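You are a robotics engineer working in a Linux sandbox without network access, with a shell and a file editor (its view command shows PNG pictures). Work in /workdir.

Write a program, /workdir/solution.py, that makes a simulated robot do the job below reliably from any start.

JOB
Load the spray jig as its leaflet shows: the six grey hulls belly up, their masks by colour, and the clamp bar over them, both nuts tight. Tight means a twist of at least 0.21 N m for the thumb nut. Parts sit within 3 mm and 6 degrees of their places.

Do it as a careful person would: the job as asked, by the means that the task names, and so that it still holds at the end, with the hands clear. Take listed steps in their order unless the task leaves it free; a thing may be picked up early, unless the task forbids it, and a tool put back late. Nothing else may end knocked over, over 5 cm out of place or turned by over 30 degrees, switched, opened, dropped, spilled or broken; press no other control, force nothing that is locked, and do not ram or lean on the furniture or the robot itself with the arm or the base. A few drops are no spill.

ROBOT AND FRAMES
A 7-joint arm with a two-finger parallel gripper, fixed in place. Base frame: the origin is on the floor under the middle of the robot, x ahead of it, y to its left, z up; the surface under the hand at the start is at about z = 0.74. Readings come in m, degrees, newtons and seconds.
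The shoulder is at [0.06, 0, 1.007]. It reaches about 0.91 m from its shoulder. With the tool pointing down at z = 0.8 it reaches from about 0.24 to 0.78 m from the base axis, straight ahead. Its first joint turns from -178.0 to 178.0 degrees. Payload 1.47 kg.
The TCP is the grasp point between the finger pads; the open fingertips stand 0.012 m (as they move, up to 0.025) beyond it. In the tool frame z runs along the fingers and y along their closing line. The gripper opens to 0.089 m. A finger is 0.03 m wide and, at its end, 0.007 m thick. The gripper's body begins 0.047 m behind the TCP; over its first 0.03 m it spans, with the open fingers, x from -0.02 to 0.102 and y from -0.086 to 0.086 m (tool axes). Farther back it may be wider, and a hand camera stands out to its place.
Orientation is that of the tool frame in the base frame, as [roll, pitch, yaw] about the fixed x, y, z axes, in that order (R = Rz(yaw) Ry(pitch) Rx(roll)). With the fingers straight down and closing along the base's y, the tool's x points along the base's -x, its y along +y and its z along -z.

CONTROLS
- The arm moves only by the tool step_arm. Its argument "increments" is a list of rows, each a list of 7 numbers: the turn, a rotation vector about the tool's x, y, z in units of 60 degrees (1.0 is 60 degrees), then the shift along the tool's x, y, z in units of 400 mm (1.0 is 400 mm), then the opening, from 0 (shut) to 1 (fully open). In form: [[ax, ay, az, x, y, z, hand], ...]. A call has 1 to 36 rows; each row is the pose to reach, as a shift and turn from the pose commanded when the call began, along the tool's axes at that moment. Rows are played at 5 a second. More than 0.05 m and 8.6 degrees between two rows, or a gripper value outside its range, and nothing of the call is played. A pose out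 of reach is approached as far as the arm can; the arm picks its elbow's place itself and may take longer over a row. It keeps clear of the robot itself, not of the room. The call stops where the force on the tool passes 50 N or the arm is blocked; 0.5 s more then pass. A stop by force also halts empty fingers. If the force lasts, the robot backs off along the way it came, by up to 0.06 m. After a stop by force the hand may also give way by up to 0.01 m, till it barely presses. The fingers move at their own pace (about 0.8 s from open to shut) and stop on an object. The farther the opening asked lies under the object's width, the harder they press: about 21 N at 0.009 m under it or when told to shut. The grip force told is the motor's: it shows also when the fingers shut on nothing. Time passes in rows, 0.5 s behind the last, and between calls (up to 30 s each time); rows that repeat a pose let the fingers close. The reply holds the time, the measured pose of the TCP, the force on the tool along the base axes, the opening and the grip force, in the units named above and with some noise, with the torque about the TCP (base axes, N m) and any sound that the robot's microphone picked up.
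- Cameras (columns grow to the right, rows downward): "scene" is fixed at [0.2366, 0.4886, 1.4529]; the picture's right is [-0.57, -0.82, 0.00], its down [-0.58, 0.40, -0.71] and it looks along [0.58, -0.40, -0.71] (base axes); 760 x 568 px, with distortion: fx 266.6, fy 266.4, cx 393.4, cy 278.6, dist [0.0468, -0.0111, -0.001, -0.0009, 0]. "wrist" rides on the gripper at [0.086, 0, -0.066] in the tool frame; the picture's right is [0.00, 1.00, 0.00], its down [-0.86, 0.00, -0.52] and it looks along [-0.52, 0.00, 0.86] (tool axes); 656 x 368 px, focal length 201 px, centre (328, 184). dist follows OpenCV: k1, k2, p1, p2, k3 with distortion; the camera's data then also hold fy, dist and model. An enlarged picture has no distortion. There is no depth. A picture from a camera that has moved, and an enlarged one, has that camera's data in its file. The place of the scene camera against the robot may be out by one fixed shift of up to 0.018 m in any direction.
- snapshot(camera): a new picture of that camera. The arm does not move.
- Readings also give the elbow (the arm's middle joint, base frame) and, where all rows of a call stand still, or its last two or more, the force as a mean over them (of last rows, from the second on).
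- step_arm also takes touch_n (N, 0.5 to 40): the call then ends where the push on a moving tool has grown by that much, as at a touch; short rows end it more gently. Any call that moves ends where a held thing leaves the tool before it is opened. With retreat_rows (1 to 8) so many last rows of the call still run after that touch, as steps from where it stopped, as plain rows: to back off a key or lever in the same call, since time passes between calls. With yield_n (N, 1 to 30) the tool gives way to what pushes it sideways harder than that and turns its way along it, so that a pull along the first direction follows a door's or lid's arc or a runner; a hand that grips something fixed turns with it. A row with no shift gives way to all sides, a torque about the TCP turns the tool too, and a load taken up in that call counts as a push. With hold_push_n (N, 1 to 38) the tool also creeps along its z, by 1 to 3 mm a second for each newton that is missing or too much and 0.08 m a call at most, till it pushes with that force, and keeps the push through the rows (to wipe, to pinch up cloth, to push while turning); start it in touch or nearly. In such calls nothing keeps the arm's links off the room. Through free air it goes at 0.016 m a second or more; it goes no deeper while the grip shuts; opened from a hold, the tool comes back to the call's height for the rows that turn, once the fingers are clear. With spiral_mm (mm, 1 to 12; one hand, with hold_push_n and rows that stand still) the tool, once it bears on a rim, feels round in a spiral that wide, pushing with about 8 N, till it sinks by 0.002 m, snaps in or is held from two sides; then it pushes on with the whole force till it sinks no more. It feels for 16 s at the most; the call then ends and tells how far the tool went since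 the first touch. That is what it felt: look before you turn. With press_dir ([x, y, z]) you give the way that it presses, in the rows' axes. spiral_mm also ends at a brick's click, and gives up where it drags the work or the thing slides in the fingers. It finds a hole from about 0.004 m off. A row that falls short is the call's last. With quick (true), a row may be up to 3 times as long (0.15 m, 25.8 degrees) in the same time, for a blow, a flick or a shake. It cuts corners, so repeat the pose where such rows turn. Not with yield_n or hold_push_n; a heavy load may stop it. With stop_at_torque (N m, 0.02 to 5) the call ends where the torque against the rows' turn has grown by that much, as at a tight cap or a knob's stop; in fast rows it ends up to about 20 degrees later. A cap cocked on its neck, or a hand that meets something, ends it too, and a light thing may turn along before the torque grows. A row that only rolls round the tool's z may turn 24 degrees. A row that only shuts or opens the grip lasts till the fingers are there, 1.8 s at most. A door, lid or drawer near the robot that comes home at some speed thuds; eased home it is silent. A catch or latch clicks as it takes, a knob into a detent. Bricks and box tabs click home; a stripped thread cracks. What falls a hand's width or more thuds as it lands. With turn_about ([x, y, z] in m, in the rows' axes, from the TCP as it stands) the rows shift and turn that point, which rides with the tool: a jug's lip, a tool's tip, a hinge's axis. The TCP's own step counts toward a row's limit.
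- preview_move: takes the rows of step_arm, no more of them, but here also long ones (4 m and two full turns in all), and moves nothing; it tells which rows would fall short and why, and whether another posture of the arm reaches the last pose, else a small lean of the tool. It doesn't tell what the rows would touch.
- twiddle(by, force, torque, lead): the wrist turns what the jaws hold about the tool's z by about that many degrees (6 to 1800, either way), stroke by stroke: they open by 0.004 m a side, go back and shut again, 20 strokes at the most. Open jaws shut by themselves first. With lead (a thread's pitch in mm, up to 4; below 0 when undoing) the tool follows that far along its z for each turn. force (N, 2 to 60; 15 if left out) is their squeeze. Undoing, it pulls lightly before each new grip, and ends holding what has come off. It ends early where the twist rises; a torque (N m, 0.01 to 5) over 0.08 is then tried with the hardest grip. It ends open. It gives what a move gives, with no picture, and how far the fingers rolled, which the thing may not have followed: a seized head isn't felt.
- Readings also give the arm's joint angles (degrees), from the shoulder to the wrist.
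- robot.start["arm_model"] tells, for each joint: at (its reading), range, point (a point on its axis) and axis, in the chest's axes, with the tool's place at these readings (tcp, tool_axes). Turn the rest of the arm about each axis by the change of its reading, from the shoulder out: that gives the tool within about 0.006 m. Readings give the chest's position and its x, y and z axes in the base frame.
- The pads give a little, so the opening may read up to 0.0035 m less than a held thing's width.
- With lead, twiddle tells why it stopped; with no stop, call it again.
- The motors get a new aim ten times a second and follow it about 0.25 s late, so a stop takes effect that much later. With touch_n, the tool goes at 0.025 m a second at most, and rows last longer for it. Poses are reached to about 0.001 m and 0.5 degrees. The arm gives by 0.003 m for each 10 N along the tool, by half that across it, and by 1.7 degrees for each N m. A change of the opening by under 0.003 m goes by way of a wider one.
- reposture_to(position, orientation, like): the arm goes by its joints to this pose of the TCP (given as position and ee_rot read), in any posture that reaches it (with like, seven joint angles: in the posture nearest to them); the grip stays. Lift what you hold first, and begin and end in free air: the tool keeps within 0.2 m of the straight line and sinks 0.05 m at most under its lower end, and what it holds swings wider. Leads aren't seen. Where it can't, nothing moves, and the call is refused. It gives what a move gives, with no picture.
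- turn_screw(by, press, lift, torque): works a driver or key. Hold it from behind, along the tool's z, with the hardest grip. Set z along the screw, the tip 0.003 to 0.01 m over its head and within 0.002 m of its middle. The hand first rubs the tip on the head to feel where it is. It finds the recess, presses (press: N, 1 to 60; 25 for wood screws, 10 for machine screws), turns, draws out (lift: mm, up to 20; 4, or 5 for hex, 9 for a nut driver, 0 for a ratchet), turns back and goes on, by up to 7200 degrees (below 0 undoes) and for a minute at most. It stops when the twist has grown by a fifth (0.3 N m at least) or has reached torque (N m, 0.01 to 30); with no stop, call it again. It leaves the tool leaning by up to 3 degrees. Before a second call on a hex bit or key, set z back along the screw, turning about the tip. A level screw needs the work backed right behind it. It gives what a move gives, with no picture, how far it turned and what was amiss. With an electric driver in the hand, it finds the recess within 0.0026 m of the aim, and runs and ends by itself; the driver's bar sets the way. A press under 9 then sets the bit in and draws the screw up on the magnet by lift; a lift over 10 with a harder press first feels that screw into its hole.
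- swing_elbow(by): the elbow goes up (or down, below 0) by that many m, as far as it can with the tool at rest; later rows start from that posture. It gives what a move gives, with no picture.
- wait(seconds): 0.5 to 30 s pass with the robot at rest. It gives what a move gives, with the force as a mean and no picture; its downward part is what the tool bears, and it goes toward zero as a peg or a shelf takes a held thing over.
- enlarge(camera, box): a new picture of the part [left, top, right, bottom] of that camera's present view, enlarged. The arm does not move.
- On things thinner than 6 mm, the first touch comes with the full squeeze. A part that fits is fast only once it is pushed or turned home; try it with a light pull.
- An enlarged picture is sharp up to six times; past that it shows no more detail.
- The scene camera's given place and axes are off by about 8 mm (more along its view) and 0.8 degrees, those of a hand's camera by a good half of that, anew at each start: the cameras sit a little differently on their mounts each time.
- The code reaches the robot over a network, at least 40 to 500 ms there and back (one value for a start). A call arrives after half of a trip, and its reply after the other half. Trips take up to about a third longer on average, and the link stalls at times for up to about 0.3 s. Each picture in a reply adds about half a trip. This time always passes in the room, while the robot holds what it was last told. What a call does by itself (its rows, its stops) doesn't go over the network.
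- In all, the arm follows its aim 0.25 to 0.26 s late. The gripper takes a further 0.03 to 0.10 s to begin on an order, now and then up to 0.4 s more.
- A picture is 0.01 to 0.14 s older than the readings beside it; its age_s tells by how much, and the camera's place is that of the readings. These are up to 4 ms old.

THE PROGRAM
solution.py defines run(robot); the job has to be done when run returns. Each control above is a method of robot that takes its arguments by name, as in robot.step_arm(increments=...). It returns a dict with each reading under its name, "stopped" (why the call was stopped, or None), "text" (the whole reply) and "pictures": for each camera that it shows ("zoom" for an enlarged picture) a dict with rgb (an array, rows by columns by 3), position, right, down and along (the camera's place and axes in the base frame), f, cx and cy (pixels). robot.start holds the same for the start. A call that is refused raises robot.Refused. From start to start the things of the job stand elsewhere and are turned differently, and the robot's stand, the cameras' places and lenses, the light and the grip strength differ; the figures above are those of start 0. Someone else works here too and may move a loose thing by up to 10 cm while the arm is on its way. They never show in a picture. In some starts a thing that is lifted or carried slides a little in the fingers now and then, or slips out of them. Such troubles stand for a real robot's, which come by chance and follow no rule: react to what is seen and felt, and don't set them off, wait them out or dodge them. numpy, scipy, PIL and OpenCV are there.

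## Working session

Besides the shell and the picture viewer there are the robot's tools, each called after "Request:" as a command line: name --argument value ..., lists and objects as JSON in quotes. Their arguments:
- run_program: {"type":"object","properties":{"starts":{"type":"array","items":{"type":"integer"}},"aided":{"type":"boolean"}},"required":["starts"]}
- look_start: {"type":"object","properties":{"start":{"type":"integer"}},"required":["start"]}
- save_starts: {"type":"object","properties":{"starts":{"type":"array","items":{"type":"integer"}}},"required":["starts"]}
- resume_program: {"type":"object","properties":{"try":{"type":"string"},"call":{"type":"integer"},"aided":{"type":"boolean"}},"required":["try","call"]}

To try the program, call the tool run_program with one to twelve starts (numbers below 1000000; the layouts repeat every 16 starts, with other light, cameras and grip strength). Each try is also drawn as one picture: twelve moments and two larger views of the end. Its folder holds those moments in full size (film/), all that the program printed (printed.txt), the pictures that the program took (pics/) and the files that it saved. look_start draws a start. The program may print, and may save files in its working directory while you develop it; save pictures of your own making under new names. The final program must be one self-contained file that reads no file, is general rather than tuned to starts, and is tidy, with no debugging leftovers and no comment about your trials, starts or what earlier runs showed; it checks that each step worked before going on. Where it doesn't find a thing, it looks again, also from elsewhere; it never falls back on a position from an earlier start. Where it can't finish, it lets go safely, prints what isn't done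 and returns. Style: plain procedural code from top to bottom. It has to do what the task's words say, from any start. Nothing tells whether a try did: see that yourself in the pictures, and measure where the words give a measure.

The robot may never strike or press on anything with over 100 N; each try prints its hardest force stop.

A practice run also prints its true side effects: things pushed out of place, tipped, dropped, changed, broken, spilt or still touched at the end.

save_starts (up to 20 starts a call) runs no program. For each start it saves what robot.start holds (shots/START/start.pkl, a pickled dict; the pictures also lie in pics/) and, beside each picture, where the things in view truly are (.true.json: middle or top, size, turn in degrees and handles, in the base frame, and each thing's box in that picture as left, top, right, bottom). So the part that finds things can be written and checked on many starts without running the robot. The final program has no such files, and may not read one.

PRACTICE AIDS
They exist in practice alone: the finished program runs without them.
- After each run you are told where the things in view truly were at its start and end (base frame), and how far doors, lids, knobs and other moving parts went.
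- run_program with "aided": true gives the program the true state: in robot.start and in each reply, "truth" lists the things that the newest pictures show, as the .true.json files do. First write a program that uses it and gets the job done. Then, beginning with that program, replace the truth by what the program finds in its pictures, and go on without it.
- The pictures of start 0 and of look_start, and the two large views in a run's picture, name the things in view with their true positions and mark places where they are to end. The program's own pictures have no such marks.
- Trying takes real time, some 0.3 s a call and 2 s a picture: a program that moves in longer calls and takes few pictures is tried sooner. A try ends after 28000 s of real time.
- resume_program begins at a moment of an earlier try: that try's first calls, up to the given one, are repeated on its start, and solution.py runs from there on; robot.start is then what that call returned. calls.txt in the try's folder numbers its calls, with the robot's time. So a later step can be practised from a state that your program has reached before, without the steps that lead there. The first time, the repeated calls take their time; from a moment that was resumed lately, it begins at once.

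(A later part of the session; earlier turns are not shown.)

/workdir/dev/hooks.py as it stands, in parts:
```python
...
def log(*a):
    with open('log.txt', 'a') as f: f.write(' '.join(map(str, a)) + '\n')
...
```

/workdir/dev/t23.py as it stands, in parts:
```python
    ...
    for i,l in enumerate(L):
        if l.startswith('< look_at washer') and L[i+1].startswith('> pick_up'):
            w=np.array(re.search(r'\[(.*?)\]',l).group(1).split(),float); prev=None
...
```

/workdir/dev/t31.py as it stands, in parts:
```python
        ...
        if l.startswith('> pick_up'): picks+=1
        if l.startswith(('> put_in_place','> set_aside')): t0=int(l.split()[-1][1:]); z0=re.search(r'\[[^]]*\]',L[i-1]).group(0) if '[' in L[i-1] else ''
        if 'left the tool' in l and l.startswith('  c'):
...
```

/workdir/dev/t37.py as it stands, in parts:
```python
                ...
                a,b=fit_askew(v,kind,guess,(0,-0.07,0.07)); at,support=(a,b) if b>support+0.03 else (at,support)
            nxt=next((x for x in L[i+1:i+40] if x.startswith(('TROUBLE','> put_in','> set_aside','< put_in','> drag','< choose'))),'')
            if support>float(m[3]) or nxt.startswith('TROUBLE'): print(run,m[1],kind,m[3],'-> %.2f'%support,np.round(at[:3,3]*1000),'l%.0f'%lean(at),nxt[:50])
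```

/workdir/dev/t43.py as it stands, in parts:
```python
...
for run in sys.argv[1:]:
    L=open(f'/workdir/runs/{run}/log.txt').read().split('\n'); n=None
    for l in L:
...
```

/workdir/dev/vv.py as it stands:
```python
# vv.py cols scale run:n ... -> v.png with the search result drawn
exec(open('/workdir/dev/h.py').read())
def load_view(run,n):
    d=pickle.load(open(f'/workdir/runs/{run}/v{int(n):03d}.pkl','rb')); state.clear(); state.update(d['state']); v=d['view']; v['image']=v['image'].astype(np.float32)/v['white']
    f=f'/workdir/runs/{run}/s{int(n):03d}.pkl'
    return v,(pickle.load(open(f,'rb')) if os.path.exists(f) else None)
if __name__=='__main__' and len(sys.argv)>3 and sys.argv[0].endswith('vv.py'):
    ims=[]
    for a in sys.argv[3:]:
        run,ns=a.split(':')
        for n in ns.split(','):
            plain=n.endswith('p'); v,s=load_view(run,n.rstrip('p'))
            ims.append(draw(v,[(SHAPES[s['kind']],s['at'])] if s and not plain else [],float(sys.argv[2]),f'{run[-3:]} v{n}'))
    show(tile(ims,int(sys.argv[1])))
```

Request:
run_program --starts '[300,301,302,303,304,305,306,307,308,309,310,315]'

```text
start 300: the program ran to its end; ended at 519 s after 256 calls; force stops 0; side effects: none; picture: runs/040_start300/film.png
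truly, at the start (base frame, m): spray jig middle [0.363, 0.377, 0.775], turned -45.0 degrees; primed hull middle [0.068, 0.487, 0.749], turned 54.0 degrees; primed hull middle [0.011, 0.56, 0.749], turned 74.0 degrees; primed hull middle [0.133, 0.588, 0.749], turned -36.0 degrees; primed hull middle [0.155, 0.676, 0.749], turned -50.0 degrees; primed hull middle [0.236, 0.687, 0.749], turned -40.0 degrees; primed hull middle [0.276, 0.759, 0.749], turned -52.0 degrees; spray mask middle [0.614, 0.122, 0.754], turned -48.0 degrees; spray mask middle [0.499, 0.032, 0.754], turned -44.0 degrees; spray mask middle [0.55, 0.086, 0.754], turned -41.0 degrees; spray mask middle [0.719, 0.222, 0.754], turned -50.0 degrees; spray mask middle [0.763, 0.289, 0.754], turned -45.0 degrees; spray mask middle [0.647, 0.18, 0.754], turned -45.0 degrees; clamp bar middle [0.285, 0.299, 0.758], turned -45.0 degrees; spacer sleeve middle [0.14, 0.313, 0.758], turned -41.0 degrees; thick washer middle [0.229, 0.279, 0.755], turned 135.0 degrees
truly, at the end (base frame, m): spray jig middle [0.363, 0.377, 0.775], turned -45.0 degrees; primed hull middle [0.068, 0.487, 0.749], turned 54.0 degrees; primed hull middle [0.011, 0.56, 0.749], turned 74.0 degrees; primed hull middle [0.133, 0.588, 0.749], turned -36.0 degrees; primed hull middle [0.155, 0.676, 0.749], turned -50.0 degrees; primed hull middle [0.236, 0.687, 0.749], turned -40.0 degrees; primed hull middle [0.276, 0.759, 0.749], turned -52.0 degrees; spray mask middle [0.614, 0.122, 0.754], turned -48.0 degrees; spray mask middle [0.494, -0.019, 0.754], turned -45.0 degrees; spray mask middle [0.55, 0.086, 0.754], turned -41.0 degrees; spray mask middle [0.719, 0.222, 0.754], turned -50.0 degrees; spray mask middle [0.763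, 0.289, 0.754], turned -45.0 degrees; spray mask middle [0.647, 0.18, 0.754], turned -45.0 degrees; clamp bar middle [0.362, 0.377, 0.793], turned -45.0 degrees; thick washer middle [0.213, 0.527, 0.799], turned -179.0 degrees; thick washer middle [0.513, 0.227, 0.799], turned 120.0 degrees
Setback: a move was cut short: forced drop of sleeve.
Setback: a move was cut short: forced drop of bar.
Setback: a move was cut short: forced drop of nut.
The jig is loaded and both nuts are tight.

start 301: the program ran to its end; ended at 763 s after 334 calls; force stops 0; side effects: none; picture: runs/040_start301/film.png
truly, at the start (base frame, m): spray jig middle [0.423, -0.04, 0.775], turned -90.0 degrees; primed hull middle [0.254, 0.318, 0.749], turned -115.0 degrees; primed hull middle [0.34, 0.336, 0.749], turned -94.0 degrees; primed hull middle [0.42, 0.33, 0.749], turned -83.0 degrees; primed hull middle [0.491, 0.319, 0.749], turned -83.0 degrees; primed hull middle [0.56, 0.282, 0.749], turned -93.0 degrees; primed hull middle [0.635, 0.348, 0.749], turned 72.0 degrees; spray mask middle [0.405, -0.444, 0.754], turned -82.0 degrees; spray mask middle [0.237, -0.361, 0.754], turned 90.0 degrees; spray mask middle [0.313, -0.373, 0.754], turned 103.0 degrees; spray mask middle [0.561, -0.379, 0.754], turned -90.0 degrees; spray mask middle [0.634, -0.337, 0.754], turned 96.0 degrees; spray mask middle [0.495, -0.356, 0.754], turned -94.0 degrees; clamp bar middle [0.312, -0.035, 0.758], turned -88.0 degrees; spacer sleeve middle [0.265, 0.153, 0.764], turned -167.0 degrees; thick washer middle [0.257, -0.012, 0.755], turned 92.0 degrees
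truly, at the end (base frame, m): spray jig middle [0.423, -0.04, 0.775], turned -90.0 degrees; primed hull middle [0.254, 0.318, 0.749], turned -115.0 degrees; primed hull middle [0.34, 0.336, 0.749], turned -94.0 degrees; primed hull middle [0.42, 0.33, 0.749], turned -83.0 degrees; primed hull middle [0.491, 0.319, 0.749], turned -83.0 degrees; primed hull middle [0.56, 0.282, 0.749], turned -93.0 degrees; primed hull middle [0.635, 0.348, 0.749], turned 72.0 degrees; spray mask middle [0.405, -0.444, 0.754], turned -82.0 degrees; spray mask middle [0.237, -0.361, 0.754], turned 90.0 degrees; spray mask middle [0.313, -0.373, 0.754], turned 103.0 degrees; spray mask middle [0.561, -0.379, 0.754], turned -90.0 degrees; spray mask middle [0.634, -0.337, 0.754], turned 96.0 degrees; spray mask middle [0.495, -0.356, 0.754], turned -94.0 degrees; clamp bar middle [0.423, -0.039, 0.793], turned -90.0 degrees; spacer sleeve middle [0.423, 0.172, 0.77], turned -168.0 degrees; thick washer middle [0.423, 0.172, 0.799], turned 94.0 degrees
Setback: a move was cut short: forced drop of sleeve.
Setback: a sleeve is not where it was thought to be.
Setback: a move was cut short: forced drop of bar.
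Setback: a move was cut short: forced drop of nut.
Setback: a nut is not where it was thought to be.
Setback: a nut is not where it was thought to be.
Setback: a nut is not where it was thought to be.
Setback: a nut is not where it was thought to be.
Setback: a nut is not where it was thought to be.
Setback: a nut is not where it was thought to be.
Not done: 6 x hull not in place, 6 x mask not in place, 2 x nut not in place.

start 302: the program ran to its end; ended at 863 s after 273 calls; force stops 0; side effects: none; picture: runs/040_start302/film.png
truly, at the start (base frame, m): spray jig middle [0.469, 0.271, 0.775], turned -45.0 degrees; primed hull middle [0.131, 0.409, 0.749], turned -49.0 degrees; primed hull middle [0.19, 0.445, 0.749], turned -44.0 degrees; primed hull middle [0.24, 0.496, 0.749], turned -40.0 degrees; primed hull middle [0.29, 0.54, 0.749], turned -37.0 degrees; primed hull middle [0.338, 0.585, 0.749], turned -45.0 degrees; primed hull middle [0.378, 0.66, 0.749], turned -31.0 degrees; spray mask middle [0.703, 0.023, 0.754], turned -48.0 degrees; spray mask middle [0.608, -0.106, 0.754], turned -39.0 degrees; spray mask middle [0.635, -0.017, 0.754], turned -52.0 degrees; spray mask middle [0.803, 0.124, 0.754], turned -46.0 degrees; spray mask middle [0.853, 0.176, 0.754], turned 136.0 degrees; spray mask middle [0.74, 0.086, 0.754], turned -44.0 degrees; clamp bar middle [0.391, 0.193, 0.758], turned -45.0 degrees; spacer sleeve middle [0.108, 0.341, 0.758], turned -52.0 degrees; thick washer middle [0.335, 0.173, 0.755], turned 135.0 degrees
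truly, at the end (base frame, m): spray jig middle [0.469, 0.271, 0.775], turned -45.0 degrees; primed hull middle [0.131, 0.409, 0.749], turned -49.0 degrees; primed hull middle [0.19, 0.445, 0.749], turned -44.0 degrees; primed hull middle [0.24, 0.496, 0.749], turned -40.0 degrees; primed hull middle [0.29, 0.54, 0.749], turned -37.0 degrees; primed hull middle [0.338, 0.585, 0.749], turned -45.0 degrees; primed hull middle [0.378, 0.66, 0.749], turned -31.0 degrees; spray mask middle [0.703, 0.023, 0.754], turned -48.0 degrees; spray mask middle [0.608, -0.106, 0.754], turned -39.0 degrees; spray mask middle [0.635, -0.017, 0.754], turned -52.0 degrees; spray mask middle [0.803, 0.124, 0.754], turned -46.0 degrees; spray mask middle [0.853, 0.176, 0.754], turned 136.0 degrees; spray mask middle [0.74, 0.086, 0.754], turned -44.0 degrees; clamp bar middle [0.469, 0.27, 0.793], turned -45.0 degrees; spacer sleeve middle [0.319, 0.421, 0.77], turned -130.0 degrees; thick washer middle [0.319, 0.397, 0.754], turned 13.0 degrees
Setback: a move was cut short: forced drop of sleeve.
Setback: a move was cut short: forced drop of bar.
Setback: a move was cut short: forced drop of washer.
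Setback: a washer is not where it was thought to be.
Setback: a washer is not where it was thought to be.
Setback: no washer can be reached.
Setback: a washer is not where it was thought to be.
Setback: no washer can be reached.
Setback: no washer can be reached.
Not done: 6 x hull not in place, 6 x mask not in place, 2 x washer not in place, 2 x nut not in place.

start 303: the program ran to its end; ended at 1235 s after 445 calls; force stops 0; side effects: none; picture: runs/040_start303/film.png
truly, at the start (base frame, m): spray jig middle [0.473, -0.09, 0.775], turned -90.0 degrees; primed hull middle [0.31, 0.301, 0.749], turned -72.0 degrees; primed hull middle [0.393, 0.226, 0.749], turned -93.0 degrees; primed hull middle [0.461, 0.245, 0.749], turned -88.0 degrees; primed hull middle [0.528, 0.289, 0.749], turned -90.0 degrees; primed hull middle [0.607, 0.197, 0.749], turned -99.0 degrees; primed hull middle [0.68, 0.234, 0.749], turned -88.0 degrees; spray mask middle [0.461, -0.432, 0.754], turned -91.0 degrees; spray mask middle [0.325, -0.43, 0.754], turned -89.0 degrees; spray mask middle [0.395, -0.43, 0.754], turned -88.0 degrees; spray mask middle [0.605, -0.43, 0.754], turned -91.0 degrees; spray mask middle [0.684, -0.421, 0.754], turned -76.0 degrees; spray mask middle [0.53, -0.416, 0.754], turned -86.0 degrees; clamp bar middle [0.36, -0.113, 0.758], turned -93.0 degrees; spacer sleeve middle [0.309, 0.181, 0.758], turned 52.0 degrees; thick washer middle [0.307, -0.085, 0.755], turned 87.0 degrees
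truly, at the end (base frame, m): spray jig middle [0.473, -0.09, 0.775], turned -90.0 degrees; primed hull middle [0.31, 0.301, 0.749], turned -72.0 degrees; primed hull middle [0.376, 0.284, 0.749], turned -92.0 degrees; primed hull middle [0.461, 0.245, 0.749], turned -88.0 degrees; primed hull middle [0.528, 0.289, 0.749], turned -90.0 degrees; primed hull middle [0.607, 0.197, 0.749], turned -99.0 degrees; primed hull middle [0.68, 0.234, 0.749], turned -88.0 degrees; spray mask middle [0.461, -0.432, 0.754], turned -91.0 degrees; spray mask middle [0.395, -0.43, 0.754], turned -88.0 degrees; spray mask middle [0.605, -0.43, 0.754], turned -91.0 degrees; spray mask middle [0.53, -0.416, 0.754], turned -86.0 degrees; clamp bar middle [0.473, -0.091, 0.793], turned -90.0 degrees; spacer sleeve middle [0.473, 0.122, 0.77], turned 49.0 degrees; thick washer middle [0.473, 0.123, 0.799], turned 101.0 degrees; spacer sleeve middle [0.473, -0.302, 0.77], turned 9.0 degrees; thumb nut middle [0.35, 0.174, 0.754], turned 133.0 degrees
Setback: a move was cut short: forced drop of sleeve.
Setback: a move was cut short: forced drop of bar.
Setback: no bar can be reached.
Setback: a move was cut short: forced drop of washer.
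Setback: a move was cut short: forced drop of nut.
Setback: a move was cut short: forced drop of nut.
Setback: a move was cut short: forced drop of nut.
Setback: a nut is not where it was thought to be.
Setback: a nut is not where it was thought to be.
Setback: a nut is not where it was thought to be.
Setback: a nut is not where it was thought to be.
Setback: a nut is not where it was thought to be.
Setback: a nut is not where it was thought to be.
Not done: 6 x hull not in place, 6 x mask not in place, 1 x nut not in place.

start 304: the program ran to its end; ended at 1778 s after 681 calls; force stops 0; side effects: none; picture: runs/040_start304/film.png
truly, at the start (base frame, m): spray jig middle [0.423, 0.01, 0.775], turned -90.0 degrees; primed hull middle [0.257, 0.346, 0.749], turned -100.0 degrees; primed hull middle [0.335, 0.372, 0.749], turned -77.0 degrees; primed hull middle [0.416, 0.393, 0.749], turned -94.0 degrees; primed hull middle [0.495, 0.38, 0.749], turned -92.0 degrees; primed hull middle [0.555, 0.345, 0.749], turned -91.0 degrees; primed hull middle [0.632, 0.369, 0.749], turned 113.0 degrees; spray mask middle [0.42, -0.334, 0.754], turned -92.0 degrees; spray mask middle [0.269, -0.306, 0.754], turned -101.0 degrees; spray mask middle [0.344, -0.325, 0.754], turned -91.0 degrees; spray mask middle [0.55, -0.355, 0.754], turned -89.0 degrees; spray mask middle [0.635, -0.321, 0.754], turned -85.0 degrees; spray mask middle [0.485, -0.33, 0.754], turned -90.0 degrees; clamp bar middle [0.313, 0.01, 0.758], turned -90.0 degrees; spacer sleeve middle [0.355, 0.274, 0.758], turned 92.0 degrees; thick washer middle [0.259, 0.035, 0.755], turned 90.0 degrees
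truly, at the end (base frame, m): spray jig middle [0.418, 0.009, 0.775], turned -92.0 degrees; primed hull middle [0.257, 0.346, 0.749], turned -100.0 degrees; primed hull middle [0.335, 0.373, 0.749], turned -77.0 degrees; primed hull middle [0.416, 0.393, 0.749], turned -94.0 degrees; primed hull middle [0.495, 0.38, 0.749], turned -92.0 degrees; primed hull middle [0.555, 0.345, 0.749], turned -91.0 degrees; primed hull middle [0.632, 0.369, 0.749], turned 113.0 degrees; spray mask middle [0.42, -0.334, 0.754], turned -92.0 degrees; spray mask middle [0.269, -0.306, 0.754], turned -101.0 degrees; spray mask middle [0.344, -0.325, 0.754], turned -91.0 degrees; spray mask middle [0.55, -0.355, 0.754], turned -89.0 degrees; spray mask middle [0.635, -0.321, 0.754], turned -85.0 degrees; spray mask middle [0.485, -0.33, 0.754], turned -90.0 degrees; clamp bar middle [0.419, 0.009, 0.793], turned -92.0 degrees; spacer sleeve middle [0.426, 0.221, 0.77], turned -97.0 degrees; thick washer middle [0.426, 0.221, 0.799], turned 29.0 degrees
Setback: a move was cut short: forced drop of sleeve.
Setback: a move was cut short: forced drop of sleeve.
Setback: a move was cut short: forced drop of sleeve.
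Setback: a sleeve is not where it was thought to be.
Setback: a sleeve is not where it was thought to be.
Setback: a move was cut short: forced drop of bar.
Setback: a move was cut short: forced drop of washer.
Setback: a move was cut short: forced drop of washer.
Setback: a move was cut short: forced drop of washer.
Setback: a move was cut short: forced drop of nut.
Setback: a move was cut short: forced drop of nut.
Setback: a move was cut short: forced drop of nut.
Setback: a move was cut short: forced drop of nut.
Setback: a move was cut short: forced drop of nut.
Setback: a move was cut short: forced drop of nut.
Setback: a nut is not where it was thought to be.
Setback: a nut is not where it was thought to be.
Setback: a nut is not where it was thought to be.
Setback: a nut is not where it was thought to be.
Setback: a nut is not where it was thought to be.
The jig is loaded and both nuts are tight.

start 305: the program ran to its end; ended at 846 s after 319 calls; force stops 0; side effects: none; picture: runs/040_start305/film.png
truly, at the start (base frame, m): spray jig middle [0.473, 0.01, 0.775], turned -90.0 degrees; primed hull middle [0.31, 0.326, 0.749], turned -99.0 degrees; primed hull middle [0.387, 0.341, 0.749], turned -105.0 degrees; primed hull middle [0.466, 0.328, 0.749], turned -91.0 degrees; primed hull middle [0.535, 0.329, 0.749], turned -79.0 degrees; primed hull middle [0.607, 0.361, 0.749], turned -84.0 degrees; primed hull middle [0.685, 0.346, 0.749], turned 92.0 degrees; spray mask middle [0.46, -0.325, 0.754], turned 91.0 degrees; spray mask middle [0.299, -0.28, 0.754], turned -91.0 degrees; spray mask middle [0.369, -0.327, 0.754], turned -85.0 degrees; spray mask middle [0.602, -0.304, 0.754], turned -94.0 degrees; spray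 mask middle [0.674, -0.337, 0.754], turned -90.0 degrees; spray mask middle [0.524, -0.334, 0.754], turned -89.0 degrees; clamp bar middle [0.367, 0.009, 0.758], turned -89.0 degrees; spacer sleeve middle [0.266, -0.025, 0.758], turned -41.0 degrees; thick washer middle [0.313, 0.033, 0.755], turned 91.0 degrees
truly, at the end (base frame, m): spray jig middle [0.473, 0.01, 0.775], turned -90.0 degrees; primed hull middle [0.297, 0.354, 0.749], turned -96.0 degrees; primed hull middle [0.387, 0.341, 0.749], turned -105.0 degrees; primed hull middle [0.466, 0.328, 0.749], turned -91.0 degrees; primed hull middle [0.535, 0.329, 0.749], turned -79.0 degrees; primed hull middle [0.607, 0.361, 0.749], turned -84.0 degrees; primed hull middle [0.685, 0.346, 0.749], turned 92.0 degrees; spray mask middle [0.46, -0.325, 0.754], turned 91.0 degrees; spray mask middle [0.299, -0.28, 0.754], turned -91.0 degrees; spray mask middle [0.369, -0.327, 0.754], turned -85.0 degrees; spray mask middle [0.602, -0.304, 0.754], turned -94.0 degrees; spray mask middle [0.524, -0.334, 0.754], turned -89.0 degrees; clamp bar middle [0.473, 0.011, 0.793], turned -90.0 degrees; spacer sleeve middle [0.473, 0.222, 0.77], turned -41.0 degrees; thick washer middle [0.472, 0.223, 0.799], turned 98.0 degrees; spacer sleeve middle [0.474, -0.202, 0.77], turned 114.0 degrees
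Setback: a move was cut short: forced drop of sleeve.
Setback: a move was cut short: forced drop of sleeve.
Setback: a sleeve is not where it was thought to be.
Setback: a bar is not where it was thought to be.
Setback: a move was cut short: forced drop of washer.
Setback: a move was cut short: forced drop of nut.
The jig is loaded and both nuts are tight.

start 306: the program ran to its end; ended at 1320 s after 479 calls; force stops 0; side effects: none; picture: runs/040_start306/film.png
truly, at the start (base frame, m): spray jig middle [0.398, 0.342, 0.775], turned -45.0 degrees; primed hull middle [0.04, 0.471, 0.749], turned 158.0 degrees; primed hull middle [0.09, 0.535, 0.749], turned -40.0 degrees; primed hull middle [0.174, 0.547, 0.749], turned -36.0 degrees; primed hull middle [0.248, 0.616, 0.749], turned -31.0 degrees; primed hull middle [0.304, 0.678, 0.749], turned 137.0 degrees; primed hull middle [0.314, 0.762, 0.749], turned 135.0 degrees; spray mask middle [0.628, 0.101, 0.754], turned -50.0 degrees; spray mask middle [0.532, -0.007, 0.754], turned -51.0 degrees; spray mask middle [0.583, 0.046, 0.754], turned -43.0 degrees; spray mask middle [0.714, 0.215, 0.754], turned -43.0 degrees; spray mask middle [0.756, 0.273, 0.754], turned 130.0 degrees; spray mask middle [0.682, 0.145, 0.754], turned -45.0 degrees; clamp bar middle [0.32, 0.264, 0.758], turned -45.0 degrees; spacer sleeve middle [0.083, 0.366, 0.758], turned -66.0 degrees; thick washer middle [0.264, 0.243, 0.755], turned 135.0 degrees
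truly, at the end (base frame, m): spray jig middle [0.398, 0.341, 0.775], turned -45.0 degrees; primed hull middle [0.04, 0.471, 0.749], turned 158.0 degrees; primed hull middle [0.09, 0.535, 0.749], turned -40.0 degrees; primed hull middle [0.174, 0.547, 0.749], turned -36.0 degrees; primed hull middle [0.248, 0.616, 0.749], turned -31.0 degrees; primed hull middle [0.304, 0.678, 0.749], turned 137.0 degrees; primed hull middle [0.314, 0.762, 0.749], turned 135.0 degrees; spray mask middle [0.628, 0.101, 0.754], turned -50.0 degrees; spray mask middle [0.532, -0.007, 0.754], turned -51.0 degrees; spray mask middle [0.583, 0.046, 0.754], turned -43.0 degrees; spray mask middle [0.714, 0.215, 0.754], turned -43.0 degrees; spray mask middle [0.756, 0.273, 0.754], turned 130.0 degrees; spray mask middle [0.682, 0.145, 0.754], turned -45.0 degrees; clamp bar middle [0.399, 0.341, 0.793], turned -45.0 degrees; spacer sleeve middle [0.248, 0.492, 0.77], turned -65.0 degrees; spacer sleeve middle [0.548, 0.192, 0.77], turned -37.0 degrees
Setback: a move was cut short: forced drop of sleeve.
Setback: the fingers did not close on the sleeve as planned.
Setback: a move was cut short: forced drop of washer.
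Setback: a move was cut short: forced drop of bar.
Setback: a move was cut short: forced drop of washer.
Setback: a move was cut short: forced drop of washer.
Setback: a move was cut short: forced drop of washer.
Setback: a move was cut short: forced drop of nut.
Setback: a nut is not where it was thought to be.
Setback: a nut is not where it was thought to be.
Setback: a nut is not where it was thought to be.
Setback: a nut is not where it was thought to be.
Setback: no loose nut was found.
Setback: a nut is not where it was thought to be.
Not done: 6 x hull not in place, 6 x mask not in place, 1 x nut not in place.

start 307: the program ran to its end; ended at 914 s after 405 calls; force stops 0; side effects: none; picture: runs/040_start307/film.png
truly, at the start (base frame, m): spray jig middle [0.433, 0.306, 0.775], turned -45.0 degrees; primed hull middle [0.112, 0.401, 0.749], turned -35.0 degrees; primed hull middle [0.162, 0.478, 0.749], turned -48.0 degrees; primed hull middle [0.166, 0.561, 0.749], turned -48.0 degrees; primed hull middle [0.268, 0.571, 0.749], turned -43.0 degrees; primed hull middle [0.29, 0.636, 0.749], turned -46.0 degrees; primed hull middle [0.365, 0.676, 0.749], turned 169.0 degrees; spray mask middle [0.671, 0.05, 0.754], turned -41.0 degrees; spray mask middle [0.527, -0.042, 0.754], turned -54.0 degrees; spray mask middle [0.598, 0.008, 0.754], turned 139.0 degrees; spray mask middle [0.767, 0.159, 0.754], turned -46.0 degrees; spray mask middle [0.83, 0.197, 0.754], turned -39.0 degrees; spray mask middle [0.731, 0.094, 0.754], turned -42.0 degrees; clamp bar middle [0.356, 0.228, 0.758], turned -45.0 degrees; spacer sleeve middle [0.057, 0.478, 0.758], turned -134.0 degrees; thick washer middle [0.3, 0.208, 0.755], turned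 135.0 degrees
truly, at the end (base frame, m): spray jig middle [0.433, 0.306, 0.775], turned -45.0 degrees; primed hull middle [0.094, 0.414, 0.749], turned -25.0 degrees; primed hull middle [0.162, 0.478, 0.749], turned -48.0 degrees; primed hull middle [0.166, 0.561, 0.749], turned -48.0 degrees; primed hull middle [0.268, 0.571, 0.749], turned -43.0 degrees; primed hull middle [0.29, 0.636, 0.749], turned -46.0 degrees; primed hull middle [0.365, 0.676, 0.749], turned 169.0 degrees; spray mask middle [0.671, 0.05, 0.754], turned -41.0 degrees; spray mask middle [0.527, -0.042, 0.754], turned -54.0 degrees; spray mask middle [0.598, 0.008, 0.754], turned 139.0 degrees; spray mask middle [0.767, 0.159, 0.754], turned -46.0 degrees; spray mask middle [0.83, 0.197, 0.754], turned -39.0 degrees; spray mask middle [0.731, 0.094, 0.754], turned -42.0 degrees; clamp bar middle [0.433, 0.306, 0.793], turned -45.0 degrees; spacer sleeve middle [0.284, 0.456, 0.77], turned -164.0 degrees; thick washer middle [0.284, 0.456, 0.799], turned 97.0 degrees
Setback: a move was cut short: forced drop of washer.
Setback: something is in the way of the hand.
Setback: something is in the way of the hand.
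Setback: a move was cut short: forced drop of washer.
Setback: a move was cut short: forced drop of washer.
Setback: a move was cut short: forced drop of nut.
Setback: a move was cut short: stopped in row 10: the held thing left the tool; the commanded pose is now the measured one.
Setback: a move was cut short: forced drop of nut.
The jig is loaded and both nuts are tight.

start 308: the program ran to its end; ended at 668 s after 294 calls; force stops 0; side effects: none; picture: runs/040_start308/film.png
truly, at the start (base frame, m): spray jig middle [0.433, 0.377, 0.775], turned -45.0 degrees; primed hull middle [0.07, 0.529, 0.749], turned -62.0 degrees; primed hull middle [0.139, 0.573, 0.749], turned -46.0 degrees; primed hull middle [0.191, 0.608, 0.749], turned -44.0 degrees; primed hull middle [0.232, 0.658, 0.749], turned -40.0 degrees; primed hull middle [0.259, 0.737, 0.749], turned -46.0 degrees; primed hull middle [0.317, 0.787, 0.749], turned -64.0 degrees; spray mask middle [0.668, 0.131, 0.754], turned -47.0 degrees; spray mask middle [0.531, 0.047, 0.754], turned -49.0 degrees; spray mask middle [0.612, 0.085, 0.754], turned -42.0 degrees; spray mask middle [0.791, 0.221, 0.754], turned -35.0 degrees; spray mask middle [0.826, 0.292, 0.754], turned -45.0 degrees; spray mask middle [0.722, 0.17, 0.754], turned -47.0 degrees; clamp bar middle [0.356, 0.299, 0.758], turned -45.0 degrees; spacer sleeve middle [0.284, 0.592, 0.758], turned 35.0 degrees; thick washer middle [0.3, 0.279, 0.755], turned 135.0 degrees
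truly, at the end (base frame, m): spray jig middle [0.433, 0.377, 0.775], turned -45.0 degrees; primed hull middle [0.07, 0.529, 0.749], turned -62.0 degrees; primed hull middle [0.139, 0.573, 0.749], turned -46.0 degrees; primed hull middle [0.191, 0.608, 0.749], turned -44.0 degrees; primed hull middle [0.232, 0.658, 0.749], turned -40.0 degrees; primed hull middle [0.259, 0.737, 0.749], turned -46.0 degrees; primed hull middle [0.317, 0.787, 0.749], turned -64.0 degrees; spray mask middle [0.668, 0.131, 0.754], turned -47.0 degrees; spray mask middle [0.531, 0.047, 0.754], turned -49.0 degrees; spray mask middle [0.612, 0.085, 0.754], turned -42.0 degrees; spray mask middle [0.791, 0.221, 0.754], turned -35.0 degrees; spray mask middle [0.826, 0.292, 0.754], turned -45.0 degrees; spray mask middle [0.722, 0.17, 0.754], turned -47.0 degrees; clamp bar middle [0.433, 0.378, 0.793], turned -45.0 degrees; spacer sleeve middle [0.284, 0.527, 0.77], turned -7.0 degrees; thick washer middle [0.284, 0.527, 0.799], turned 150.0 degrees
Setback: a move was cut short: forced drop of sleeve.
Setback: a move was cut short: forced drop of sleeve.
Setback: a move was cut short: forced drop of nut.
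Setback: a move was cut short: stopped in row 1: the held thing left the tool; the commanded pose is now the measured one.
The jig is loaded and both nuts are tight.

start 309: the program ran to its end; ended at 513 s after 239 calls; force stops 0; side effects: none; picture: runs/040_start309/film.png
truly, at the start (base frame, m): spray jig middle [0.363, 0.377, 0.775], turned -45.0 degrees; primed hull middle [0.002, 0.505, 0.749], turned -42.0 degrees; primed hull middle [0.026, 0.568, 0.749], turned -45.0 degrees; primed hull middle [0.098, 0.581, 0.749], turned -44.0 degrees; primed hull middle [0.179, 0.635, 0.749], turned -21.0 degrees; primed hull middle [0.22, 0.71, 0.749], turned -48.0 degrees; primed hull middle [0.282, 0.75, 0.749], turned -44.0 degrees; spray mask middle [0.598, 0.131, 0.754], turned -47.0 degrees; spray mask middle [0.452, 0.048, 0.754], turned -43.0 degrees; spray mask middle [0.582, 0.011, 0.754], turned -46.0 degrees; spray mask middle [0.687, 0.237, 0.754], turned -41.0 degrees; spray mask middle [0.75, 0.295, 0.754], turned -39.0 degrees; spray mask middle [0.647, 0.18, 0.754], turned -45.0 degrees; clamp bar middle [0.265, 0.309, 0.758], turned -46.0 degrees; spacer sleeve middle [0.059, 0.666, 0.758], turned -43.0 degrees; thick washer middle [0.209, 0.289, 0.755], turned 134.0 degrees
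truly, at the end (base frame, m): spray jig middle [0.363, 0.377, 0.775], turned -45.0 degrees; primed hull middle [0.002, 0.505, 0.749], turned -42.0 degrees; primed hull middle [0.026, 0.568, 0.749], turned -45.0 degrees; primed hull middle [0.098, 0.581, 0.749], turned -44.0 degrees; primed hull middle [0.179, 0.635, 0.749], turned -21.0 degrees; primed hull middle [0.22, 0.71, 0.749], turned -48.0 degrees; primed hull middle [0.282, 0.75, 0.749], turned -44.0 degrees; spray mask middle [0.598, 0.131, 0.754], turned -47.0 degrees; spray mask middle [0.452, 0.048, 0.754], turned -43.0 degrees; spray mask middle [0.582, 0.011, 0.754], turned -46.0 degrees; spray mask middle [0.687, 0.237, 0.754], turned -41.0 degrees; spray mask middle [0.75, 0.295, 0.754], turned -39.0 degrees; spray mask middle [0.647, 0.18, 0.754], turned -45.0 degrees; clamp bar middle [0.363, 0.377, 0.793], turned -45.0 degrees; spacer sleeve middle [0.213, 0.527, 0.77], turned -43.0 degrees; thick washer middle [0.213, 0.527, 0.799], turned 149.0 degrees
Setback: a move was cut short: forced drop of bar.
Setback: a move was cut short: forced drop of washer.
Setback: a move was cut short: forced drop of nut.
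The jig is loaded and both nuts are tight.

start 310: the program ran to its end; ended at 598 s after 216 calls; force stops 0; side effects: none; picture: runs/040_start310/film.png
truly, at the start (base frame, m): spray jig middle [0.473, -0.04, 0.775], turned -90.0 degrees; primed hull middle [0.303, 0.325, 0.749], turned 58.0 degrees; primed hull middle [0.392, 0.312, 0.749], turned -88.0 degrees; primed hull middle [0.46, 0.296, 0.749], turned -91.0 degrees; primed hull middle [0.532, 0.339, 0.749], turned -94.0 degrees; primed hull middle [0.603, 0.242, 0.749], turned -75.0 degrees; primed hull middle [0.691, 0.302, 0.749], turned -91.0 degrees; spray mask middle [0.465, -0.38, 0.754], turned -92.0 degrees; spray mask middle [0.308, -0.373, 0.754], turned -85.0 degrees; spray mask middle [0.382, -0.359, 0.754], turned -93.0 degrees; spray mask middle [0.607, -0.393, 0.754], turned -89.0 degrees; spray mask middle [0.679, -0.361, 0.754], turned -83.0 degrees; spray mask middle [0.535, -0.38, 0.754], turned -90.0 degrees; clamp bar middle [0.363, -0.04, 0.758], turned -90.0 degrees; spacer sleeve middle [0.322, 0.216, 0.758], turned 130.0 degrees; thick washer middle [0.309, -0.015, 0.755], turned 90.0 degrees
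truly, at the end (base frame, m): spray jig middle [0.473, -0.04, 0.775], turned -90.0 degrees; primed hull middle [0.303, 0.325, 0.749], turned 58.0 degrees; primed hull middle [0.392, 0.312, 0.749], turned -88.0 degrees; primed hull middle [0.46, 0.296, 0.749], turned -91.0 degrees; primed hull middle [0.532, 0.339, 0.749], turned -94.0 degrees; primed hull middle [0.603, 0.242, 0.749], turned -75.0 degrees; primed hull middle [0.691, 0.302, 0.749], turned -91.0 degrees; spray mask middle [0.465, -0.38, 0.754], turned -92.0 degrees; spray mask middle [0.308, -0.373, 0.754], turned -85.0 degrees; spray mask middle [0.382, -0.359, 0.754], turned -93.0 degrees; spray mask middle [0.607, -0.393, 0.754], turned -89.0 degrees; spray mask middle [0.679, -0.361, 0.754], turned -83.0 degrees; clamp bar middle [0.363, -0.04, 0.758], turned -90.0 degrees; spacer sleeve middle [0.394, 0.152, 0.748], turned 0.0 degrees; thick washer middle [0.309, -0.015, 0.755], turned 90.0 degrees; spacer sleeve middle [0.267, -0.071, 0.758], turned -154.0 degrees
Setback: a move was cut short: forced drop of sleeve.
Setback: a move was cut short: forced drop of sleeve.
Setback: a move was cut short: forced drop of sleeve.
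Setback: a sleeve is not where it was thought to be.
Setback: no sleeve can be reached.
Setback: a sleeve is not where it was thought to be.
Setback: a sleeve is not where it was thought to be.
Setback: a sleeve is not where it was thought to be.
Setback: a sleeve is not where it was thought to be.
Not done: 6 x hull not in place, 6 x mask not in place, 2 x sleeve not in place, 1 x bar not in place, 2 x washer not in place, 2 x nut not in place.

start 315: the program ran to its end; ended at 1354 s after 555 calls; force stops 0; side effects: none; picture: runs/040_start315/film.png
truly, at the start (base frame, m): spray jig middle [0.423, -0.09, 0.775], turned -90.0 degrees; primed hull middle [0.252, 0.272, 0.749], turned 58.0 degrees; primed hull middle [0.332, 0.259, 0.749], turned -90.0 degrees; primed hull middle [0.402, 0.289, 0.749], turned -87.0 degrees; primed hull middle [0.468, 0.257, 0.749], turned -92.0 degrees; primed hull middle [0.56, 0.229, 0.749], turned -93.0 degrees; primed hull middle [0.64, 0.217, 0.749], turned -94.0 degrees; spray mask middle [0.417, -0.413, 0.754], turned -90.0 degrees; spray mask middle [0.271, -0.461, 0.754], turned -82.0 degrees; spray mask middle [0.345, -0.43, 0.754], turned -88.0 degrees; spray mask middle [0.528, -0.358, 0.754], turned 176.0 degrees; spray mask middle [0.625, -0.47, 0.754], turned -98.0 degrees; spray mask middle [0.546, -0.469, 0.754], turned 84.0 degrees; clamp bar middle [0.319, -0.117, 0.758], turned -90.0 degrees; spacer sleeve middle [0.428, 0.178, 0.758], turned 149.0 degrees; thick washer middle [0.265, -0.092, 0.755], turned 90.0 degrees
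truly, at the end (base frame, m): spray jig middle [0.423, -0.09, 0.775], turned -90.0 degrees; primed hull middle [0.252, 0.272, 0.749], turned 58.0 degrees; primed hull middle [0.332, 0.259, 0.749], turned -90.0 degrees; primed hull middle [0.402, 0.289, 0.749], turned -87.0 degrees; primed hull middle [0.468, 0.257, 0.749], turned -92.0 degrees; primed hull middle [0.56, 0.229, 0.749], turned -93.0 degrees; primed hull middle [0.64, 0.217, 0.749], turned -94.0 degrees; spray mask middle [0.417, -0.413, 0.754], turned -90.0 degrees; spray mask middle [0.271, -0.461, 0.754], turned -82.0 degrees; spray mask middle [0.345, -0.43, 0.754], turned -88.0 degrees; spray mask middle [0.528, -0.358, 0.754], turned 176.0 degrees; spray mask middle [0.625, -0.47, 0.754], turned -98.0 degrees; spray mask middle [0.546, -0.469, 0.754], turned 84.0 degrees; clamp bar middle [0.423, -0.09, 0.793], turned -90.0 degrees; spacer sleeve middle [0.423, 0.122, 0.77], turned 134.0 degrees; thick washer middle [0.422, 0.123, 0.799], turned 120.0 degrees
Setback: a move was cut short: forced drop of sleeve.
Setback: a move was cut short: forced drop of sleeve.
Setback: a move was cut short: forced drop of sleeve.
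Setback: a move was cut short: forced drop of washer.
Setback: something is in the way of the hand.
Setback: a move was cut short: forced drop of nut.
Setback: a nut is not where it was thought to be.
Setback: a nut is not where it was thought to be.
Setback: a nut is not where it was thought to be.
Setback: a move was cut short: forced drop of nut.
Setback: a move was cut short: forced drop of nut.
Setback: a move was cut short: forced drop of nut.
Setback: a move was cut short: forced drop of nut.
Setback: a move was cut short: forced drop of nut.
The jig is loaded and both nuts are tight.
```

```bash
cd /workdir; cat > dev/drops2.py <<'E'
# drops2.py run: one line for each drop: where it fell, where it was found, and the troubles till the next grip
import sys,re,glob
for run in sorted(glob.glob(f'/workdir/runs/{sys.argv[1]}_*')):
    L=open(run+'/log.txt').read().split('\n'); cur=None; photo=''; out=[]
    for i,l in enumerate(L):
        l=re.sub(r'\s+',' ',l)
        if l.startswith(' photo'): photo=l.split()[1]
        if l.startswith('FORCED') or ('left the tool' in l and l.startswith(' c')):
            cur=[('%s %s'%(l.split()[2],l[l.index('['):])) if l[0]=='F' else 'REAL '+l[l.index('['):l.index(']')+1]]; out.append(cur)
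        elif cur is None: continue
        elif l.startswith('TROUBLE') and not L[i-1].startswith('TROUBLE') and 'forced' not in l and 'left the' not in l: cur.append('!'+l.split()[1]+':'+photo)
        elif l.startswith('< look_at '): cur.append(re.sub(r'\.\d','',l[l.index('['):])+photo)
        elif l.startswith('> put_in_place') or l.startswith('> set_aside') or l.startswith('< put_in'): cur.append('ok'); cur=None
    print('==',run[-3:])
    for c in out: print('  ',re.sub(r'\.\d?','',c[0]),*c[1:6],'' if len(c)<7 else '... '+c[-1])
E
python dev/drops2.py 040 | cut -c1-200
```

```text
== 300
   sleeve [-212 -0 867] [-211 -1 750] y0 l0v023 [ -0 -110. 755] y-0 l0v027 ok 
   bar [ -0 -0 844] [ -0 -0 789] y0 l0v035 [ -25 -163 753] y0 l0v038 ok 
   nut [ 211 -137 826] [ 216 -139 743] y-0 l12v058 ok 
== 301
   sleeve [211 -91 867] !look_at:v022 [ 210 -107 761] y-0 l0v029 ok 
   bar [ 0 -0 844] [ -0 0 787] y-0 l0v043 [ -28 -166 753. ] y0 l0v046 ok 
   nut [-268 -114 808] !look_at:v061 !look_at:v068 !look_at:v075 !look_at:v082 !look_at:v089 ... !look_at:v096
== 302
   sleeve [-211 -137 867] [-233 -170 748. ] y33 l90v020 ok 
   bar [ 0 0 844] [ 0 -0 788. ] y0 l1v037 [ -25 -163 753] y-0 l0v040 ok 
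   washer [-212 -22 844] !look_at:v047 !look_at:v054 [-195 -17 752] y-4 l0v061 !choose:v061 !look_at:v068 ... !choose:v082
== 303
   sleeve [-212 0 866] [-212 0 751] y0 l0v022 [ 23. -113. 753] y177 l0v026 ok 
   bar [ 0 -50 844] [ 24 -16 729] y-0 l5v034 !choose:v034 [ 23 -15 751. ] y-0 l1v042 ok 
   washer [ 212 -137 797] [ 198 -135. 746. ] y0 l0v055 ok 
   nut [-211 -137 826] [-224 -155 740] y0 l0v073 ok 
   nut [-223 -149 806 ] [-227 -153 740] y0 l0v080 ok 
   nut [-267 -137 806] !look_at:v087 !look_at:v094 !look_at:v101 !look_at:v108 !look_at:v115 ... !look_at:v122
== 304
   sleeve [-263 -137 822 ] [-265 -114 753] y-66 l83v022 ok 
   sleeve [-223 -92 869] [-210 -90. 740] y0 l0v029 ok 
   sleeve [-216 -65 866] !look_at:v036 !look_at:v043 [-211 -100 771] y-110 l68v050 ok 
   bar [ 0 -110 844] [ -0 -110 754. ] y0 l0v064 ok 
   washer [ -25 -167 801] [ -24 -164 753] y-0 l0v080 ok 
   washer [-208 -1 849] [-304 -70 739] y-0 l0v087 ok 
   washer [-206 -137 848] [-218 -127 740] y0 l0v094 ok 
   nut [ -41 -137 808] [ -75 -122 747] y0 l0v106 ok 
   nut [-189 -137 802] [-175 -137 746] y-0 l0v113 ok 
   nut [-212 -46 850] [-211 -55 752] y0 l0v120 ok 
   nut [ -99 -137 805] [ -85 -127 746] y0 l0v130 ok 
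   nut [ 212 -137 802] [ 195 -139 746] y-0 l0v137 ok 
   nut [213 -68 850] [175 -53 757. ] y4 l19v144 ok 
== 305
   sleeve [ 198 -137 838] [ 184 -136 745] y0 l0v019 ok 
   sleeve [211 -91 867] !look_at:v026 [ 209 -105 761] y0 l0v033 ok 
   washer [-212 -137 821] [-242 -147 739] y0 l0v066 ok 
   nut [ -80 -137 805] [ -86 -141. 746] y-0 l0v081 ok 
== 306
   sleeve [ 211 -137 844 ] [ 214 -137 747] y0 l87v023 !pick_up:v023 [ 214 -124 747] y162 l89v030 ok 
   washer [ -25 -150 796] [ -4 -105 753. ] y0 l0v047 ok 
   bar [ 0 -0 844] [ 0 0 787] y-0 l0v055 [-271 -98 741] y0 l1v058 ok 
   washer [-212 -137 798] [-218 -140 740. ] y-0 l0v065 ok 
   washer [ 212 -137 796] [ 223 -142 739] y-0 l0v075 ok 
   washer [212 -23 847] [212. -36 752] y-0 l0v082 ok 
   nut [-240 -137 808] !look_at:v097 !look_at:v104 !look_at:v111 !look_at:v118 !choose:v124 ... !look_at:v131
== 307
   washer [ -95 -137 796] [-117. -137 745] y-0 l0v035 !pick_up:v035 [-117 -137 746. ] y0 l0v042 !pick_up:v042 [-117. -137 745] y-0 l0v049 ... ok
   washer [-209 -30 847] [-212 -31. 751] y-0 l0v056 ok 
   washer [-211 -73 800 ] [-211 -55 751] y-0 l0v063 ok 
   nut [-212 -137 850] [-247 -137 739] y-0 l0v078 ok 
   REAL [ 172 -137 802] [ 129 -135 750] y-0 l17v088 ok 
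   nut [ -97 -137 802] [-122 -134. 750] y1 l19v097 ok 
== 308
   sleeve [-212 -45 867] [-213 -50 751] y0 l0v020 ok 
   sleeve [ 211 -137 820] [ 190 -138 746. ] y0 l0v030 ok 
   nut [-212 -22 850 ] [-211 -39 752] y0 l0v057 ok 
   REAL [ 79 -196 793] [ 83 -188 744. ] y-0 l15v067 ok 
== 309
   bar [ -20 -117 844] [ -20 -118 753] y179 l0v030 ok 
   washer [211 -0 844] [212 0 796] y-0 l0v046 [-146 -193. 744] y-0 l15v049 [ 59 -170 746] y0 l0v050 ok 
   nut [ 238 -101 789] [230 -93 740. ] y-0 l0v060 ok 
== 310
   sleeve [-212 -22 867] [-211 -31. 751] y0 l0v019 ok 
   sleeve [-211 -94 835] [-211 -77 740] y-0 l0v026 ok 
   sleeve [-211 -78 835 ] !look_at:v033 [-210 -79. 747] y-165 l89v040 !choose:v040 !look_at:v047 !look_at:v054 ... !look_at:v068
== 315
   sleeve [ 194 -137 820] [ 203 -141 754] y-174 l89v022 ok 
   sleeve [ 229 -137 820] [ 198 -130 754] y174 l89v029 ok 
   sleeve [ 191 -136 809] [ 183 -150 753] y-151 l89v036 ok 
   washer [211 -91 844] [ 212 -104 745] y-0 l0v055 !pick_up:v055 [ 201 -133 745] y-0 l0v062 ok 
   nut [211 -0 849] !look_at:v079 !look_at:v086 !look_at:v093 [212 -0 807] y-0 l0v100 [ -56 -174. 746] y-0 l23v101 ... ok
   nut [ -60 -183 812 ] [ -59 -179. 744] y0 l17v108 ok 
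   nut [ 76 -137 802] [ 100. -138 746. ] y0 l0v117 ok 
   nut [-164 -137 802] [-151 -137 746] y-0 l0v124 ok 
   nut [-152 -144 804] [-152 -138 745] y0 l0v131 ok 
   nut [-212 -137 801] [-202 -137 740] y-0 l0v140 ok 
```

```bash
cd /workdir; python dev/vv.py 4 0.58 040_start301:58p,59p,61,68 040_start303:84p,85p,87,94 040_start306:94p,95p,97,104 040_start315:78p,79,86,100 040_start302:46p,47,61,68 040_start310:31p,33,40,47
```

```text
(no output)
```

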